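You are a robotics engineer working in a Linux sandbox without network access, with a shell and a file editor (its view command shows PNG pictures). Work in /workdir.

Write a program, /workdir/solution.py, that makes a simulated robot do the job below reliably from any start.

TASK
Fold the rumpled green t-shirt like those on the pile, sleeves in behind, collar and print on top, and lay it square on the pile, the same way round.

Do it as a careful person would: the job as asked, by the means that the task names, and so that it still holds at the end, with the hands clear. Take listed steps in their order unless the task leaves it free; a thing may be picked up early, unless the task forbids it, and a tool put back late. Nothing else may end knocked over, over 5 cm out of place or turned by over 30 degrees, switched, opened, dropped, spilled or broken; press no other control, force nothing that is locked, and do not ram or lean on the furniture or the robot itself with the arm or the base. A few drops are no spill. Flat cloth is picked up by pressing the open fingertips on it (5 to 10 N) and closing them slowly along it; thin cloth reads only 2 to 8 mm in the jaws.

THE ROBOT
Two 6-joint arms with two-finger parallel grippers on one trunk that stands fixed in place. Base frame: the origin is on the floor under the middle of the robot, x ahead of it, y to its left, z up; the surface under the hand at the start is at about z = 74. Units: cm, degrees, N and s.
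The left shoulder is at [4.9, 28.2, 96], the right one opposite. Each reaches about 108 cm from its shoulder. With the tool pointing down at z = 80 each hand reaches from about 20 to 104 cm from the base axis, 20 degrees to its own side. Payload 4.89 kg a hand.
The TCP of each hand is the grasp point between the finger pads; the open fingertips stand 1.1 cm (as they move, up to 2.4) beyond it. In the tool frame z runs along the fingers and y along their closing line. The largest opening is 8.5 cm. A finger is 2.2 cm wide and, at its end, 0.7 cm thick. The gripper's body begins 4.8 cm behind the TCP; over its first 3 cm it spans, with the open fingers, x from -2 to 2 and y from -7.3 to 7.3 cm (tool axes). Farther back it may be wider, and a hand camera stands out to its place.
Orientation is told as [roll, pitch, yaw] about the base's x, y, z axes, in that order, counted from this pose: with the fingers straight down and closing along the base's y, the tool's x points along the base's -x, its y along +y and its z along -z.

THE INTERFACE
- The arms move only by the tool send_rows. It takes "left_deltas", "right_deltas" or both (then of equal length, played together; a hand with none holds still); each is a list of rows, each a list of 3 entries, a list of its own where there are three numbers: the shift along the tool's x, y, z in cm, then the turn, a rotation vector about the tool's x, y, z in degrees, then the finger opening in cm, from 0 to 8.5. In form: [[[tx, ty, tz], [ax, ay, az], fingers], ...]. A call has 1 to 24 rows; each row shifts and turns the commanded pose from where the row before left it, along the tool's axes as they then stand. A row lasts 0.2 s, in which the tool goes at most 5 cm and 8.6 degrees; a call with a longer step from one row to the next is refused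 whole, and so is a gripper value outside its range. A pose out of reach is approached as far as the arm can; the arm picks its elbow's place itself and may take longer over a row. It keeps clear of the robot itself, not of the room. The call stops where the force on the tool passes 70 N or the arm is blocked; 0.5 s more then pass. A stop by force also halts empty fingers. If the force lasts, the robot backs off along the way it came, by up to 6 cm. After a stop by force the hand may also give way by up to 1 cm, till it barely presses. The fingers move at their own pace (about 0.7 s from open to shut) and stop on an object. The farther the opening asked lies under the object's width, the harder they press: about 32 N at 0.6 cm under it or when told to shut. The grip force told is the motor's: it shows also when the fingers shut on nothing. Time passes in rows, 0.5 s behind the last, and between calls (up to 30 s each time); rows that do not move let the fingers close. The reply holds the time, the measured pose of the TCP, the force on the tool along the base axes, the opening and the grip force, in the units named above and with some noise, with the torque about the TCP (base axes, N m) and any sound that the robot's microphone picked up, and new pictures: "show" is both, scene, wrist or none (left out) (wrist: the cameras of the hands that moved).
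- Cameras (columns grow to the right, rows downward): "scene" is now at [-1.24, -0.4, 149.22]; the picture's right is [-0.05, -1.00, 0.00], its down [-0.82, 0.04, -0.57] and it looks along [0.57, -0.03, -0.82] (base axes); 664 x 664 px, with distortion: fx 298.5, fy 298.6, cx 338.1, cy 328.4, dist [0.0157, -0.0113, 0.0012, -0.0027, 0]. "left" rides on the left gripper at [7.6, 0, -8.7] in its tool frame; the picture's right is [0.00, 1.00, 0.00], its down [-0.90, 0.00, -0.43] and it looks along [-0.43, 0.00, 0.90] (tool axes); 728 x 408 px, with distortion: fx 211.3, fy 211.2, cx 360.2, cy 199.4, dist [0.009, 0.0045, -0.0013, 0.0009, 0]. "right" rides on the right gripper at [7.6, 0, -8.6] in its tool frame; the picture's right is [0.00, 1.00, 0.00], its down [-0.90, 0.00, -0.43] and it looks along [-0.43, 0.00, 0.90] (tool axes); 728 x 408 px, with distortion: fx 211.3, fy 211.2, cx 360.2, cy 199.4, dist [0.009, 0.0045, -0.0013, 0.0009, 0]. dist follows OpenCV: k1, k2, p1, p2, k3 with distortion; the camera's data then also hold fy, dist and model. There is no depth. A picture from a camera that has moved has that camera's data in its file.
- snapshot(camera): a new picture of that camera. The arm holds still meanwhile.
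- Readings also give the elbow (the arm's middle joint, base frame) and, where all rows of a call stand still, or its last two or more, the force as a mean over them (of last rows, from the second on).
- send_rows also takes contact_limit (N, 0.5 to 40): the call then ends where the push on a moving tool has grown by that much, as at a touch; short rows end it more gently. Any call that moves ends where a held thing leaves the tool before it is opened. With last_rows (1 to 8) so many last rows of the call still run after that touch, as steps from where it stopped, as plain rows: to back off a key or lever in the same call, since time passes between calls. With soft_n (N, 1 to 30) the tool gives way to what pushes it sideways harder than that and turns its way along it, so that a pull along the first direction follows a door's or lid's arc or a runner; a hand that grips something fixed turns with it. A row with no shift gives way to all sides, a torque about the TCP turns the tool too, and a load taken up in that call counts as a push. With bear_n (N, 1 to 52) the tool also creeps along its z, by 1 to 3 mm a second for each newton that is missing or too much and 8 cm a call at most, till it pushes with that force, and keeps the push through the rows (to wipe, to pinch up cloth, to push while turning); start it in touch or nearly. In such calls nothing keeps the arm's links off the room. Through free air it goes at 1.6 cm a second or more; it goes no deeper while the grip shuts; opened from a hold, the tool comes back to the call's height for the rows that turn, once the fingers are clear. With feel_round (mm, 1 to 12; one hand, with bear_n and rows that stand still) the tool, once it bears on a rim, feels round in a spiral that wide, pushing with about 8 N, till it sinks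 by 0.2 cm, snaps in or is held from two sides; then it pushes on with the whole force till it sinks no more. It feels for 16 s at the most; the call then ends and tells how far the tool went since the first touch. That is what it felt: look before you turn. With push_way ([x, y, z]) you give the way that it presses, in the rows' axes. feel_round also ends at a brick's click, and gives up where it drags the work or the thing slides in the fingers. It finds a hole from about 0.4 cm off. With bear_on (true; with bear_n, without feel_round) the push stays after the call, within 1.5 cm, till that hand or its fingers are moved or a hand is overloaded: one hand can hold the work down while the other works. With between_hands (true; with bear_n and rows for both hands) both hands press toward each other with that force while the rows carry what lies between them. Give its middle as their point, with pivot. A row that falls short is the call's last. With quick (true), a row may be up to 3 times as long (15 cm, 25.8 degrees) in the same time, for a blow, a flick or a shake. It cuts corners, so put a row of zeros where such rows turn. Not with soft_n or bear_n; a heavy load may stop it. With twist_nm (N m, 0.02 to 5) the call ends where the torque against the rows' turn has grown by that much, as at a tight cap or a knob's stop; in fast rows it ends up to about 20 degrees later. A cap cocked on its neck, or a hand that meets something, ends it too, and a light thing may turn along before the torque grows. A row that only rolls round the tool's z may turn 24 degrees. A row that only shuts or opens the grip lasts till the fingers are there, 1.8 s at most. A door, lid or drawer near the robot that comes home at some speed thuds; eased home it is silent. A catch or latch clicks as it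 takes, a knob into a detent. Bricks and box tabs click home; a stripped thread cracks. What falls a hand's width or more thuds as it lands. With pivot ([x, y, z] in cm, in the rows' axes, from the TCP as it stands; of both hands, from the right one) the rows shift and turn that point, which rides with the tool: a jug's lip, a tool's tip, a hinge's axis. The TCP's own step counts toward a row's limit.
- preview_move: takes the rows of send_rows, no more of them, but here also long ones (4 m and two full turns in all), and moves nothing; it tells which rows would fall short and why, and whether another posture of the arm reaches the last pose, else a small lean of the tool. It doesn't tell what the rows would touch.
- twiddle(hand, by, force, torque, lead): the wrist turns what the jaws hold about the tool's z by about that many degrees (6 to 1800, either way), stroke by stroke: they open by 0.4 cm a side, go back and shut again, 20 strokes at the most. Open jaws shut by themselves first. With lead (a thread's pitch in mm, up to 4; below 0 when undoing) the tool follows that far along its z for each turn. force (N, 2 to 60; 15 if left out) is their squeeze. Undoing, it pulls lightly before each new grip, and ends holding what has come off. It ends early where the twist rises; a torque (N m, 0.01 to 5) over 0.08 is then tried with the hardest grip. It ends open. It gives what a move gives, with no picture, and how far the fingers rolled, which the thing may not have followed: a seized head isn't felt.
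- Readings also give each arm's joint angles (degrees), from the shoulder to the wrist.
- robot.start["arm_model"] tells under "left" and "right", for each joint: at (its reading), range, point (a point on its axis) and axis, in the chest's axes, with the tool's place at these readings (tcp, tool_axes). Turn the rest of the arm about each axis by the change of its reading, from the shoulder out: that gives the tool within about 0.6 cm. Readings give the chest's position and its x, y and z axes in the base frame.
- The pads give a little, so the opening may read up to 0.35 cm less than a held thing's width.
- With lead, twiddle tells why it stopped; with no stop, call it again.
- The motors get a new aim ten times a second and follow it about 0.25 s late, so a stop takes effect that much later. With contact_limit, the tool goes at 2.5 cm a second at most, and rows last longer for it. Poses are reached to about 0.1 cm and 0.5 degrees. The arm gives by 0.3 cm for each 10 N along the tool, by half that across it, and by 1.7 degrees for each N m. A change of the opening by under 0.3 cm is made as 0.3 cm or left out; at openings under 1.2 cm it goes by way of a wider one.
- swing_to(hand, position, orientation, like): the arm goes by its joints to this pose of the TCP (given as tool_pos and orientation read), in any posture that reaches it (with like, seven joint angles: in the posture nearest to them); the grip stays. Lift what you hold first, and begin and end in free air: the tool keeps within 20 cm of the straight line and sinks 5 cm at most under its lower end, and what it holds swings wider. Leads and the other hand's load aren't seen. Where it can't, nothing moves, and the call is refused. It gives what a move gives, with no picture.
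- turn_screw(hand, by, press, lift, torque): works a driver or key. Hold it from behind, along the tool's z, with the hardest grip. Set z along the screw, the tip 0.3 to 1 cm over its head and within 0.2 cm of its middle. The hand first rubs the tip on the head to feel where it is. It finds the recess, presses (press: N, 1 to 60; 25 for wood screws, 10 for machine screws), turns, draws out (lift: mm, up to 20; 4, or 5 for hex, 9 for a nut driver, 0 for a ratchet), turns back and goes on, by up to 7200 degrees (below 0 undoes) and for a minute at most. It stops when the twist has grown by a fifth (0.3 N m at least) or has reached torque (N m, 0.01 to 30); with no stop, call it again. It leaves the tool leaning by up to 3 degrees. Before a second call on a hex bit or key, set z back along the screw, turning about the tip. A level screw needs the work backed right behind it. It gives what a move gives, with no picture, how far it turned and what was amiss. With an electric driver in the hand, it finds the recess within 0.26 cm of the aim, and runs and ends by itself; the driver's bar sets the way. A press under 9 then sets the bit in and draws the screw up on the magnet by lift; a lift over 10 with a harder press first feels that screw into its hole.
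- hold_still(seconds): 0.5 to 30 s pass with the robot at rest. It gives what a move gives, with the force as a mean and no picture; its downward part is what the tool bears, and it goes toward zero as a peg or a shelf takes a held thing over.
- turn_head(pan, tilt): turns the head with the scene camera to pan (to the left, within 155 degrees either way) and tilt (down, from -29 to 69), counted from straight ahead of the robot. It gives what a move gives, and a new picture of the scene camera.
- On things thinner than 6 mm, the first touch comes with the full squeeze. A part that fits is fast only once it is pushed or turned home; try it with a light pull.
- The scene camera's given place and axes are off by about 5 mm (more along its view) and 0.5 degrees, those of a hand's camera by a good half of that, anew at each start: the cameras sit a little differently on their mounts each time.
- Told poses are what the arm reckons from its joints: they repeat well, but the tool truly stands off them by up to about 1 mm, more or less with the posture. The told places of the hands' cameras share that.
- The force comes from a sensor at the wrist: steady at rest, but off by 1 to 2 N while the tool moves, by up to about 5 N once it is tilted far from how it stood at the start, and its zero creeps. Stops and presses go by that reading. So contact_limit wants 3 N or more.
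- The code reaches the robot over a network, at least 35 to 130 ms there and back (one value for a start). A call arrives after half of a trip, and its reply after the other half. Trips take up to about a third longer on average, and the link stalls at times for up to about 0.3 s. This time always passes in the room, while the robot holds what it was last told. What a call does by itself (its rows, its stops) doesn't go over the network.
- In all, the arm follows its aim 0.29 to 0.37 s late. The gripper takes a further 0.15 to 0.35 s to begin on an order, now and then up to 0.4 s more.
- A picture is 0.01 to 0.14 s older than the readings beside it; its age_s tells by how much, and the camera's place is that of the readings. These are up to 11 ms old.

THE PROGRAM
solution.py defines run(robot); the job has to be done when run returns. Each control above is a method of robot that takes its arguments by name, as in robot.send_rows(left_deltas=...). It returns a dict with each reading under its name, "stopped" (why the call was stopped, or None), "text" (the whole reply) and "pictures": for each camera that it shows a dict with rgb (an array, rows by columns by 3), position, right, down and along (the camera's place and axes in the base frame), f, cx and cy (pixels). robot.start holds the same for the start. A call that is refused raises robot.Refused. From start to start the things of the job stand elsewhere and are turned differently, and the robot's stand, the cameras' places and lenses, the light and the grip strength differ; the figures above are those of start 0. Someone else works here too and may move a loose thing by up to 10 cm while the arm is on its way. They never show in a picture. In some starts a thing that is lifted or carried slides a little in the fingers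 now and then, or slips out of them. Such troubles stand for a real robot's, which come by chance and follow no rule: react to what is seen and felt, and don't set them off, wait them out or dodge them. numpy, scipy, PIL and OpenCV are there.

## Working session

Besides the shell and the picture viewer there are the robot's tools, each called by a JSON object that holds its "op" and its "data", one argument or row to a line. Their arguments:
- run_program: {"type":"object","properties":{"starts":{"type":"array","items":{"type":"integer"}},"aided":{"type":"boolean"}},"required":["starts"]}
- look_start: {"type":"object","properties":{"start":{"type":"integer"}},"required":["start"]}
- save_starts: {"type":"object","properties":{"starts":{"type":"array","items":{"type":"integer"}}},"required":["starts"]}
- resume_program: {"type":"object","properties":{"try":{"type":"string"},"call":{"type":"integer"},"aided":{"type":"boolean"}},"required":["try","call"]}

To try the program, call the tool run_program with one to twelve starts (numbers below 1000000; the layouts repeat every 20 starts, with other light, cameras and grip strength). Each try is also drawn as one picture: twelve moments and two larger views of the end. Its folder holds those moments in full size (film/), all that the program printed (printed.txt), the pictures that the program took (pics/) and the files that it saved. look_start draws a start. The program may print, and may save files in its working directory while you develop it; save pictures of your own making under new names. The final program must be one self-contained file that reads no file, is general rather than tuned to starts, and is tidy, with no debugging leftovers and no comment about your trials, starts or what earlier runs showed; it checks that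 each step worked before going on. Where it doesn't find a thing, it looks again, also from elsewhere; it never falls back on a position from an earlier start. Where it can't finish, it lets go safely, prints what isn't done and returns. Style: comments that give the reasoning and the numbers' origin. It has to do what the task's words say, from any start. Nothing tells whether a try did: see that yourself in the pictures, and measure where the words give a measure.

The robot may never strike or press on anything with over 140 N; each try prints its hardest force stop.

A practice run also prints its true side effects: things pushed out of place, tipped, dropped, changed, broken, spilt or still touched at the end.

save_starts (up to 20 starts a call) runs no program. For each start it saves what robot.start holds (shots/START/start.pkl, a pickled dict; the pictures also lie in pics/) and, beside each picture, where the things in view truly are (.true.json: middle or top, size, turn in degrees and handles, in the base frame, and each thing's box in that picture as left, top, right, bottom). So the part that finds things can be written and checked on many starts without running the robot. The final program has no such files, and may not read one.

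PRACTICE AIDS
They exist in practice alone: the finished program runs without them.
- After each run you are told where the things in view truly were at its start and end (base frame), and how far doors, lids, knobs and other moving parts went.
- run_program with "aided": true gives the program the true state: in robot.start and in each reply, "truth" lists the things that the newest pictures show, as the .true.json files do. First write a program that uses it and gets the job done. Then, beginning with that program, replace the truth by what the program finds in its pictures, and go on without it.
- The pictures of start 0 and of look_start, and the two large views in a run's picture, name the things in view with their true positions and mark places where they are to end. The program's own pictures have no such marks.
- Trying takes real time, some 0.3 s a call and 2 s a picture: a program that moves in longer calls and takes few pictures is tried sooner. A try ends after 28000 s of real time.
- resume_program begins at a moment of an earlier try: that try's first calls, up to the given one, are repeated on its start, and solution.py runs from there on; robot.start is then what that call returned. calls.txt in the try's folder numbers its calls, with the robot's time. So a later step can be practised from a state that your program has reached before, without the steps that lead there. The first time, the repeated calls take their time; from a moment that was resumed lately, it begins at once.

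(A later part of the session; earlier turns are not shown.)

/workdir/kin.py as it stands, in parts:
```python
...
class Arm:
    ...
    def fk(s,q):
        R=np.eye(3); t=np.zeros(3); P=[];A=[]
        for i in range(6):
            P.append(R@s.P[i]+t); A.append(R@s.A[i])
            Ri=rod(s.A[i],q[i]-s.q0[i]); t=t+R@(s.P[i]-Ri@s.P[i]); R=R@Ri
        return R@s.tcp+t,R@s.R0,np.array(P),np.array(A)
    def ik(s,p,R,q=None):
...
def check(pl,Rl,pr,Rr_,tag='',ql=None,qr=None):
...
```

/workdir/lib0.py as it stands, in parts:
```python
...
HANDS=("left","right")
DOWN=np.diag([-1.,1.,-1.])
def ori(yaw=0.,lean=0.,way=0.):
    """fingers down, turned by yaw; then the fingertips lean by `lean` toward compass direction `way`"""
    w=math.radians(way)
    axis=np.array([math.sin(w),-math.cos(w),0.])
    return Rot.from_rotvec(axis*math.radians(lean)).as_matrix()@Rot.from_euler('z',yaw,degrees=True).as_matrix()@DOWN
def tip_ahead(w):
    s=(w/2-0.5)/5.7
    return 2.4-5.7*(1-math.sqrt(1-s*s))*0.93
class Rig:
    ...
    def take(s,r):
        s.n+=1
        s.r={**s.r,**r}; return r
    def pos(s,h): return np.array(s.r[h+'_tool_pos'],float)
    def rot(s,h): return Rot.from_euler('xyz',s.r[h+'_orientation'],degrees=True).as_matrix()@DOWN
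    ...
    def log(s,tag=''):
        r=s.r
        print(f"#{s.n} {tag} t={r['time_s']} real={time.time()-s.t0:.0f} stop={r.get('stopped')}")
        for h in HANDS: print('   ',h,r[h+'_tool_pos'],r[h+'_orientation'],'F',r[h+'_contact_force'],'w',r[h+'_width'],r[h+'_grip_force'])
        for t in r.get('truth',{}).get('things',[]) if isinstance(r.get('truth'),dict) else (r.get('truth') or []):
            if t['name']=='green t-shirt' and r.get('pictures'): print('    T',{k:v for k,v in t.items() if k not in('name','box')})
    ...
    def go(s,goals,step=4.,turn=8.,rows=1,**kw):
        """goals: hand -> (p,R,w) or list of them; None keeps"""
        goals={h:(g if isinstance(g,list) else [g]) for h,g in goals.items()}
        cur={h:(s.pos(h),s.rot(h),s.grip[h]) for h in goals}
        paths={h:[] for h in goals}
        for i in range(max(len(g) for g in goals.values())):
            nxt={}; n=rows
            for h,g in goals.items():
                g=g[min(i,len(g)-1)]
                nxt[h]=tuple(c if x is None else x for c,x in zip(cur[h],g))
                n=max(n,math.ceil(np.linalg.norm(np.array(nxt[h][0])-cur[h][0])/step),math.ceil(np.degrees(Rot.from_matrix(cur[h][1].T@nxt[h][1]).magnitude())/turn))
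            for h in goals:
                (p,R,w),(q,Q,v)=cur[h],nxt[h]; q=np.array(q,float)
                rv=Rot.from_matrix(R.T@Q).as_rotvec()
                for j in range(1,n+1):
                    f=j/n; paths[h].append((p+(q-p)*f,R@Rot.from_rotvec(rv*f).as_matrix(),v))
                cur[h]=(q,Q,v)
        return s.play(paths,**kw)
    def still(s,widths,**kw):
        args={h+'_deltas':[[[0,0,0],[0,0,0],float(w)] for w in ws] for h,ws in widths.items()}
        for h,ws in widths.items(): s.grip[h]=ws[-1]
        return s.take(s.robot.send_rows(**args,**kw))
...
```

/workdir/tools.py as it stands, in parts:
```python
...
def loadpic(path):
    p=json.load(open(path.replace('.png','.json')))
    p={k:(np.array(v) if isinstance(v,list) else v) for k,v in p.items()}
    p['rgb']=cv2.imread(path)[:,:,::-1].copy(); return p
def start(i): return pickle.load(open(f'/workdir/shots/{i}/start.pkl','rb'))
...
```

View /workdir/v/a.png

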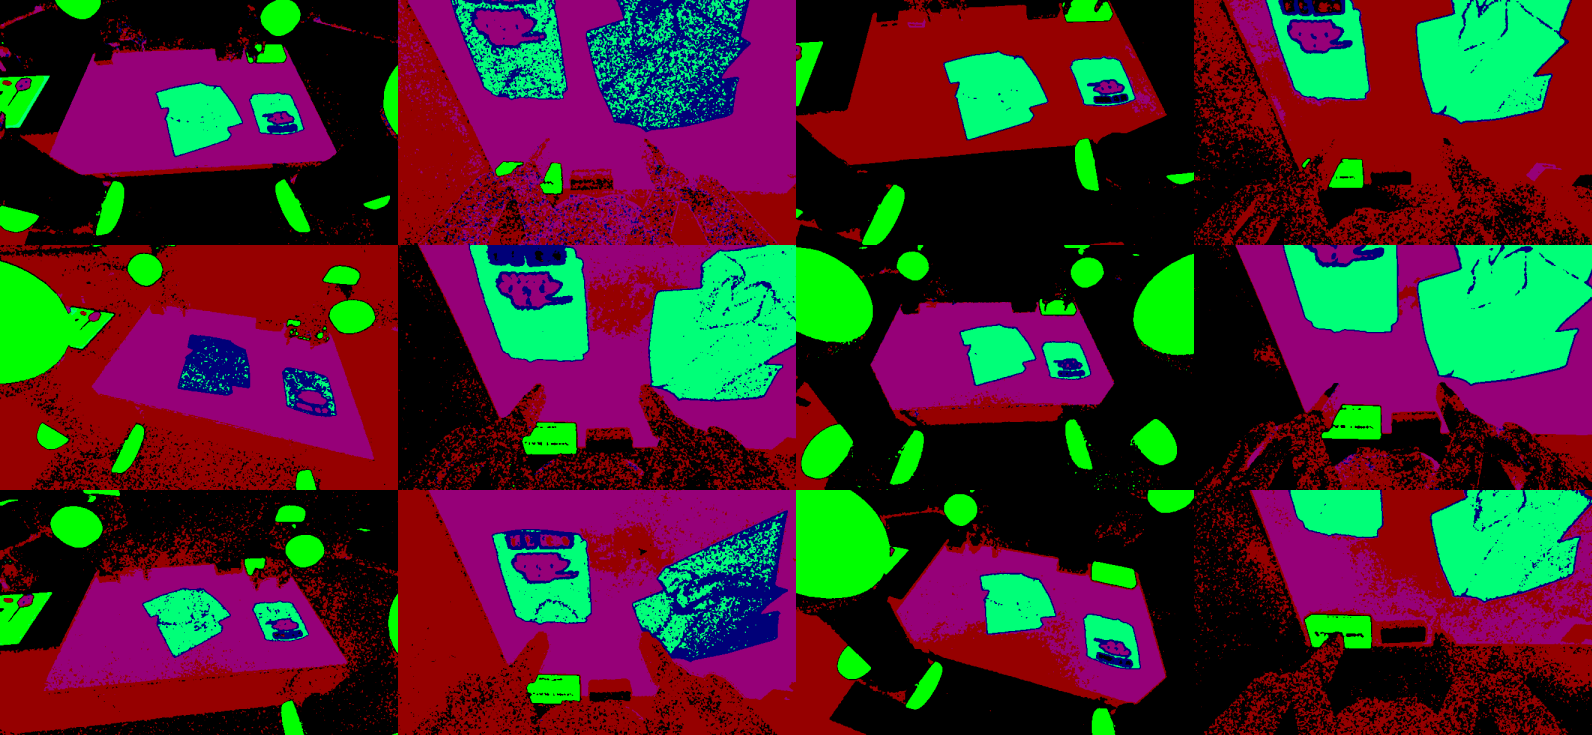

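```bash
cd /workdir; cat > vis0.py <<'E'
TABLE=74.0
PX=5.0
GX,GY=(10.,115.),(-80.,70.)
def project(pic,P):
    d=np.asarray(P,float)-pic['position']
    z=d@pic['along']; ok=z>1e-3; z=np.where(ok,z,1.)
    x=d@pic['right']/z; y=d@pic['down']/z
    k1,k2,p1,p2,k3=pic.get('dist',np.zeros(5))
    r2=x*x+y*y; ok&=r2<5; s=1+r2*(k1+r2*(k2+r2*k3))
    u=pic['f']*(x*s+2*p1*x*y+p2*(r2+2*x*x))+pic['cx']
    v=pic.get('fy',pic['f'])*(y*s+p1*(r2+2*y*y)+2*p2*x*y)+pic['cy']
    return np.where(ok,u,-99.),np.where(ok,v,-99.)
def greenness(pic):
    im=cv2.GaussianBlur(pic['rgb'].astype(np.float32),(0,0),0.8)+6
    r,g,b=np.log(im).transpose(2,0,1)
    return np.minimum(2*g-r-b-0.27,2*(g-b-0.1))
def plan_view(pic,img,z):
    X,Y=np.meshgrid(np.arange(*GX,1/PX),np.arange(*GY,1/PX),indexing='ij')
    u,v=project(pic,np.dstack([X,Y,np.full_like(X,z)]))
    h,w=img.shape[:2]
    seen=(u>1)&(u<w-2)&(v>1)&(v<h-2)
    if h!=w: seen&=(v<222)|((v<315)&(np.abs(u-pic['cx'])<48))
    return cv2.remap(img,u.astype('f4'),v.astype('f4'),cv2.INTER_LINEAR),seen
def cloth_map(pics,z):
    score=None
    for h in HANDS:
        s,seen=plan_view(pics[h],greenness(pics[h]),z); s=np.where(seen,s,9.)
        score=s if score is None else np.minimum(score,s)
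    s,seen=plan_view(pics['scene'],greenness(pics['scene']),z)
    score=np.where(score>8,np.where(seen,s,-1),score)
    m=(cv2.GaussianBlur(score.astype('f4'),(0,0),1.)>0).astype('u1')
    return cv2.morphologyEx(m,cv2.MORPH_OPEN,np.ones((3,3),'u1'))
def blob_near(m,p):
    cs=[c for c in cv2.findContours(m,cv2.RETR_EXTERNAL,cv2.CHAIN_APPROX_NONE)[0] if cv2.contourArea(c)>100*PX*PX]
    out=[]
    for c in cs:
        f=np.zeros_like(m); cv2.drawContours(f,[c],-1,1,-1)
        out.append(np.argwhere(f)/PX+[GX[0],GY[0]])
    return min(out,key=lambda P:np.linalg.norm(P.mean(0)-p))
def unit(a): return np.array([math.cos(math.radians(a)),math.sin(math.radians(a))])
class Frame:
    def __init__(s,o,a): s.o=np.array(o,float); s.a=a; s.M=np.array([unit(a),unit(a+90)])
    def uv(s,P): return (np.asarray(P)[...,:2]-s.o)@s.M.T
    def xy(s,u,v): return s.o+np.array([u,v])@s.M
def sides(P,F,u0,u1):
    q=F.uv(P); us=np.arange(u0,u1,1.); lo=[];hi=[]
    for u in us:
        v=q[np.abs(q[:,0]-u)<.3,1]; lo.append(v.min()); hi.append(v.max())
    return us,np.array(lo),np.array(hi)
def body_frame(P,a,u0=3,u1=22):
    F=Frame(P.mean(0),a)
    for _ in range(3):
        q=F.uv(P); h=np.percentile(q[:,0],.5)
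        us,lo,hi=sides(P,F,h+u0,h+u1)
        k,c=np.polyfit(us,(lo+hi)/2,1)
        mid=np.abs(q[:,1]-(k*h+c))<5
        h=np.percentile(q[mid,0],.2)
        F=Frame(F.xy(h,k*h+c),F.a+math.degrees(math.atan(k)))
    return F,float(np.median(hi-lo))
E
cat > e.py <<'E'
def brief(g,tag):
    r=g.r; s=f"#{g.n} {tag} t={r['time_s']} real={time.time()-g.t0:.0f} "+(f"STOP {r['stopped']} " if r.get('stopped') else '')
    for h in HANDS: s+=f" {h[0]} {np.round(r[h+'_tool_pos'],1).tolist()} w{r[h+'_width']}/{r[h+'_grip_force']} Fz{r[h+'_contact_force'][2]}"
    print(s)
def tcp(xy,z,R,w=0.): return np.array([xy[0],xy[1],z])-R[:,2]*tip_ahead(w)
def pose(xy,h,R,w=None): return (tcp(xy,TABLE+h,R),R,w)
def survey(g,c,z=.3,dy=20,pre=None):
    goals={h:(pre[h] if pre and h in pre else [])+[([min(c[0],66),c[1]+s*dy,114],ori(0),8.5)] for h,s in zip(HANDS,(1,-1))}
    r=g.go(goals,step=4.8,turn=8.5,show='both'); brief(g,'survey')
    t=[x for x in r['truth'] if x['name']=='green t-shirt']; print('   T',t[0]['own_corners'],t[0]['neck'],t[0]['top_z'],t[0]['lies_open'])
    return cloth_map(r['pictures'],TABLE+z)
def pinch(g,spots,w=3.6,h0=.7,force=7):
    """spots: hand -> (xy,R)"""
    g.go({h:[pose(p,12,R,w),pose(p,4,R,w)] for h,(p,R) in spots.items()},step=4.8,turn=8.5,show='wrist'); brief(g,'hover')
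    g.go({h:[pose(p,h0,R,w)] for h,(p,R) in spots.items()},step=2)
    ws=[w,w,w]+list(np.arange(w-.4,0.1,-.4))+[0,0]
    g.still({h:ws for h in spots},bear_n=force,show='wrist'); brief(g,'pinch')
def release(g,hands,w=2.5,back=5):
    g.still({h:[w] for h in hands},show='wrist'); brief(g,'open')
    return {h:[(g.pos(h)-g.rot(h)[:,2]*back,None,None),(g.pos(h)-g.rot(h)[:,2]*back+[0,0,8],None,None)] for h in hands}
def fold(g,F,jobs,line,lean=40,n=8,end_h=1.5,loss=1.2,bulge=.15):
    """jobs: hand -> (u, v_tip, v_anchor); line: hand -> v of the fold"""
    paths={}
    for h,(u,v,va) in jobs.items():
        R0=g.rot(h); s=np.sign(va-line); d=abs(va-line); P=[]
        for i in range(1,2*n+1):
            t=i/(2*n); th=math.pi*t
            tri=(1-2*t,1-abs(1-2*t)); arc=(math.cos(th),math.sin(th))
            x=d*(tri[0]*(1-bulge)+arc[0]*bulge); z=d*(tri[1]*(1-bulge)+arc[1]*bulge)
            x+=(abs(v-line)-d)*max(0,1-3*t)+loss*t; z=max(z,0)+end_h*t
            if i==2*n: z=end_h
            L=lean*min(1,max(0,(t-.3)/.5))
            R=ori(0,L,F.a+90*s)@DOWN.T@R0
            P.append(pose(F.xy(u,line+s*x),z+.3,R,0.))
        paths[h]=P
    for k in (slice(0,n),slice(n,None)):
        g.go({h:P[k] for h,P in paths.items()},step=4.8,turn=8.5,show='both'); brief(g,'fold')
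def run(robot):
    g=Rig(robot)
    var={58.87:0,67.77:1,65.46:2,57.47:3,66.57:4,54.16:5}[robot.start['left_tool_pos'][0]]
    th=robot.start['truth']
    t=[x for x in th if x['name']=='green t-shirt'][0]
    pile=max([x for x in th if x['name'].startswith('folded')],key=lambda x:x['centre'][2])['centre']
    a5=np.array([22.8,8.8]); b5=np.array([60.1,17.7])
    a=np.array(t['own_corners'][1][:2]); b=np.array(t['own_corners'][2][:2])
    ang=math.atan2(*(b-a)[::-1])-math.atan2(*(b5-a5)[::-1])
    M=np.array([[math.cos(ang),-math.sin(ang)],[math.sin(ang),math.cos(ang)]])
    f=lambda p: a+M@(np.array(p)-a5-np.array([1.6,0]))
    k=[.55,1,.55,.8,1,.3][var]
    L=f(np.array([63.4,4])*(1-k)+k*np.array([62.4,9.5])); R=f(np.array([51.5,-19.2])*(1-k)+k*np.array([46.5,-20.7])); A=math.degrees(ang)
    half=14.8+5*k
    g.take(robot.turn_head(pan=0,tilt=55))
    pinch(g,{'left':(L,ori(A+14-90)),'right':(R,ori(A-77+90))})
    roll=var in(0,2,3)
    y0=8 if roll else 5; X=76
    def both(x,h,lean=0,yaw=0,hf=half): return {'left':pose((x,y0+hf),h,ori(-90+yaw,lean,180)),'right':pose((x,y0-hf),h,ori(90-yaw,lean,180))}
    def seq(*ps): return {h:[p[h] for p in ps] for h in HANDS}
    g.go(seq({'left':pose(L,8,g.rot('left')),'right':pose(R,8,g.rot('right'))},both(50,30),both(34,47)),step=4.5,show='scene'); brief(g,'lift')
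    g.go(seq(both(36,41),both(X-10,10,20,10),both(X-1,7,25,18),both(X-2.5,3.5,25,20),both(X-3,1,25,20),both(X+1,1,25,20)),step=4,show='both'); brief(g,'laid')
    pre=release(g,HANDS)
    P=blob_near(survey(g,(57,y0),pre=pre),(57,y0))
    F,W=body_frame(P,0); q=F.uv(P); Ln=q[:,0].max()
    tipL=q[q[:,1].argmax()]; tipR=q[q[:,1].argmin()]
    print('frame',F.o,F.a,'W',W,'L',Ln,tipL,tipR)
    line=[10.,10.,9.5,10,9.5,10][var]
    pinch(g,{'left':(F.xy(tipL[0]-.6,tipL[1]-1.5),ori(F.a)),'right':(F.xy(2.5,W/2-1.),ori(F.a))})
    fold(g,F,{'left':(tipL[0]-.6,tipL[1]-1.5,tipL[1]-3.3),'right':(2.5,W/2-1.,W/2-2.8)},line,n=6)
    pre=release(g,HANDS)
    P=blob_near(survey(g,(57,y0),pre=pre,z=.5),(57,y0))
    us,lo,hi=sides(P,F,2,42); print(np.round(lo[::4],1),np.round(hi[::4],1))
    edge=np.polyfit(us,hi,1)
    if roll:
        ua,ub=4,38
        pinch(g,{'left':(F.xy(ub,np.polyval(edge,ub)-1.3),ori(F.a)),'right':(F.xy(ua,np.polyval(edge,ua)-1.3),ori(F.a))},h0=1.)
        fold(g,F,{h:(u,np.polyval(edge,u)-1.3,np.polyval(edge,u)-3.1) for h,u in (('left',ub),('right',ua))},-line,n=7,end_h=2,bulge=[.1,0,0,.25][var],lean=[20,0,35,0][var])
        pre=release(g,HANDS)
        c=F.xy(23,-20)
        P=blob_near(survey(g,(c[0],c[1]+5),pre=pre,z=.6),c)
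    else:
        pinch(g,{'right':(F.xy(tipR[0]-.6,tipR[1]+1.5),ori(F.a)),'left':(F.xy(2.5,-W/2+1.),ori(F.a))})
        fold(g,F,{'right':(tipR[0]-.6,tipR[1]+1.5,tipR[1]+3.3),'left':(2.5,-W/2+1.,-W/2+2.8)},-line,n=6)
        pre=release(g,HANDS)
        P=blob_near(survey(g,(57,y0),pre=pre,z=.5),(57,y0))
    us,lo,hi=sides(P,F,2,42); print(np.round(lo[::4],1),np.round(hi[::4],1))
E
cat lib0.py vis0.py e.py > solution.py; cat > t.py <<'E'
exec(open('solution.py').read())
import tools
pics={c:tools.loadpic(f'runs/003_start3/pics/008_{c}.png') for c in('scene','left','right')}
t=time.time(); m=cloth_map(pics,74.3); P=blob_near(m,(57,3)); F,W=body_frame(P,0); print(time.time()-t)
q=F.uv(P); print(F.o,F.a,W,q[:,0].max(),q[q[:,1].argmax()],q[q[:,1].argmin()])
from kin import check
y0=8
check([72,y0+26,76.5],ori(0),[36,y0+16,76.5],ori(0),'fold1 start')
check([72,y0-5,77],ori(0,40,90),[36,y0+7,77],ori(0,40,90),'fold1 end')
check([73,y0+9,76.5],ori(0),[39,y0+9,76.5],ori(0),'roll start')
check([73,y0-26,77],ori(0,20,90),[39,y0-26,77],ori(0,20,90),'roll end')
check([73,y0-26,77],ori(0,35,90),[39,y0-26,77],ori(0,35,90),'roll end')
y0=5
check([36,y0-16,76.5],ori(0),[72,y0-26,76.5],ori(0),'fold2 start')
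check([36,y0-7,77],ori(0,40,-90),[72,y0+5,77],ori(0,40,-90),'fold2 end')
check([77,y0+20,77],ori(-70,25,180),[77,y0-20,77],ori(70,25,180),'laid')
check([77,8+15,77],ori(-70,25,180),[79,8-15,81],ori(70,25,180),'laid')
E
python3 t.py
```

```text
1.0627210140228271
[36.22571179  2.63812037] 1.0889056194878406 34.60515610775202 46.936151438114884 [35.4917539  26.89225632] [ 36.08046044 -26.32854247]
fold1 start            err 0.0 0.0 elb 95 83 q5 90 90 q6 -5 55 gap 9.0 up/w3 ymin -49.2 sh low 84 w3
fold1 end              err 0.0 0.0 elb 45 120 q5 124 60 q6 38 47 gap 10.1 elb/w3 ymin -49.6 sh low 82 w3
roll start             err 0.0 0.0 elb 85 93 q5 90 90 q6 10 49 gap 12.2 up/w3 ymin -49.3 sh low 84 w3
roll end               err 21.8 0.0 elb 2 146 q5 106 70 q6 38 4 gap 14.5 w2/w3 ymin -50.0 sh low 68 w3
roll end               err 56.5 0.0 elb 2 149 q5 136 55 q6 67 -7 gap 8.1 w3/fing ymin -50.0 sh low 59 w3
fold2 start            err 0.0 0.0 elb 105 89 q5 90 90 q6 48 6 gap 14.5 w3/up ymin -50.0 sh low 84 w3
fold2 end              err 0.0 19.2 elb 137 2 q5 54 121 q6 31 44 gap 0.9 grip/elb ymin -49.6 sh low 65 box
laid                   err 0.0 0.0 elb 53 44 q5 89 86 q6 -68 -61 gap 31.8 w3/w3 ymin -50.0 sh low 84 w3
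laid                   err 0.0 0.0 elb 51 16 q5 88 84 q6 -66 -57 gap 21.8 w3/w3 ymin -49.9 sh low 84 w3
```

```bash
cd /workdir; cat >> lib0.py <<'E'
BASE={'left':np.array([6.,42.,96.]),'right':np.array([6.,-42.,96.])}
def stretch(h,p,R):
    w=p-24.2*R[:,2]-BASE[h]; s=1 if h=='left' else -1
    rho=max(np.hypot(*w[:2]),14.)
    a=math.atan2(w[1],w[0])+s*math.asin(13.3/rho)
    out=np.array([math.cos(a),math.sin(a),0]); n=np.array([-out[1],out[0],0])
    e=np.cross(R[:,2],n); e/=np.linalg.norm(e)
    w=w-10*e
    return math.hypot(w@out,w[2])
def eased(h,p,R,most=79.5):
    tip=p+2.4*R[:,2]; d=tip-BASE[h]; way=math.degrees(math.atan2(d[1],d[0]))
    for lean in np.arange(0,60,1.):
        Q=ori(0,lean,way)@DOWN@R; q=tip-2.4*Q[:,2]
        if stretch(h,q,Q)<=most: break
    return q,Q
E
python3 - <<'E'
s=open('/workdir/lib0.py').read()
s=s.replace("""                nxt[h]=tuple(c if x is None else x for c,x in zip(cur[h],g))
""","""                nxt[h]=tuple(c if x is None else x for c,x in zip(cur[h],g))
                nxt[h]=(*eased(h,np.array(nxt[h][0],float),nxt[h][1]),nxt[h][2])
""")
open('/workdir/lib0.py','w').write(s)
E
cat lib0.py vis0.py e.py > solution.py; python3 - <<'E'
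from kin import *
from lib0 import *
for h,arm,p,R in (('left',L,[73,-18,77],ori(0,20,90)),('right',Rr,[72,10,77],ori(0,40,-90)),('left',L,[60,20,100],ori(0)),('left',L,[70,-37,104],ori(-90))):
    p=np.array(p,float); q,Q=eased(h,p,R); j,e=arm.ik(q,Q); x,_,P,A=arm.fk(j)
    print(h,stretch(h,p,R),stretch(h,q,Q),np.linalg.norm(P[3]-P[0]),np.round(Q[:,2],2),e,np.degrees(j).round())
E
```

```text
left 85.17268282416673 79.49013115672777 79.47489452358917 [ 0.15  0.21 -0.97] 0.0035277163942450153 [ 37.  74.  27. 100. 105.  39.]
right 84.69974855891682 79.48116089583908 79.46592026219422 [ 0.13 -0.54 -0.83] 0.0032499807314498226 [ 38.  74.  27.  86. 121.  45.]
left 54.61594263635326 54.61594263635326 54.595262062146055 [ 0.  0. -1.] 0.006162662230609425 [  9.  13.  96. 110.  90.   9.]
left 96.3379602236354 79.39524893673203 79.37523873500912 [ 0.38 -0.47 -0.8 ] 0.0019071621602957055 [ 42.  62.  27. 126.  85. -46.]
```

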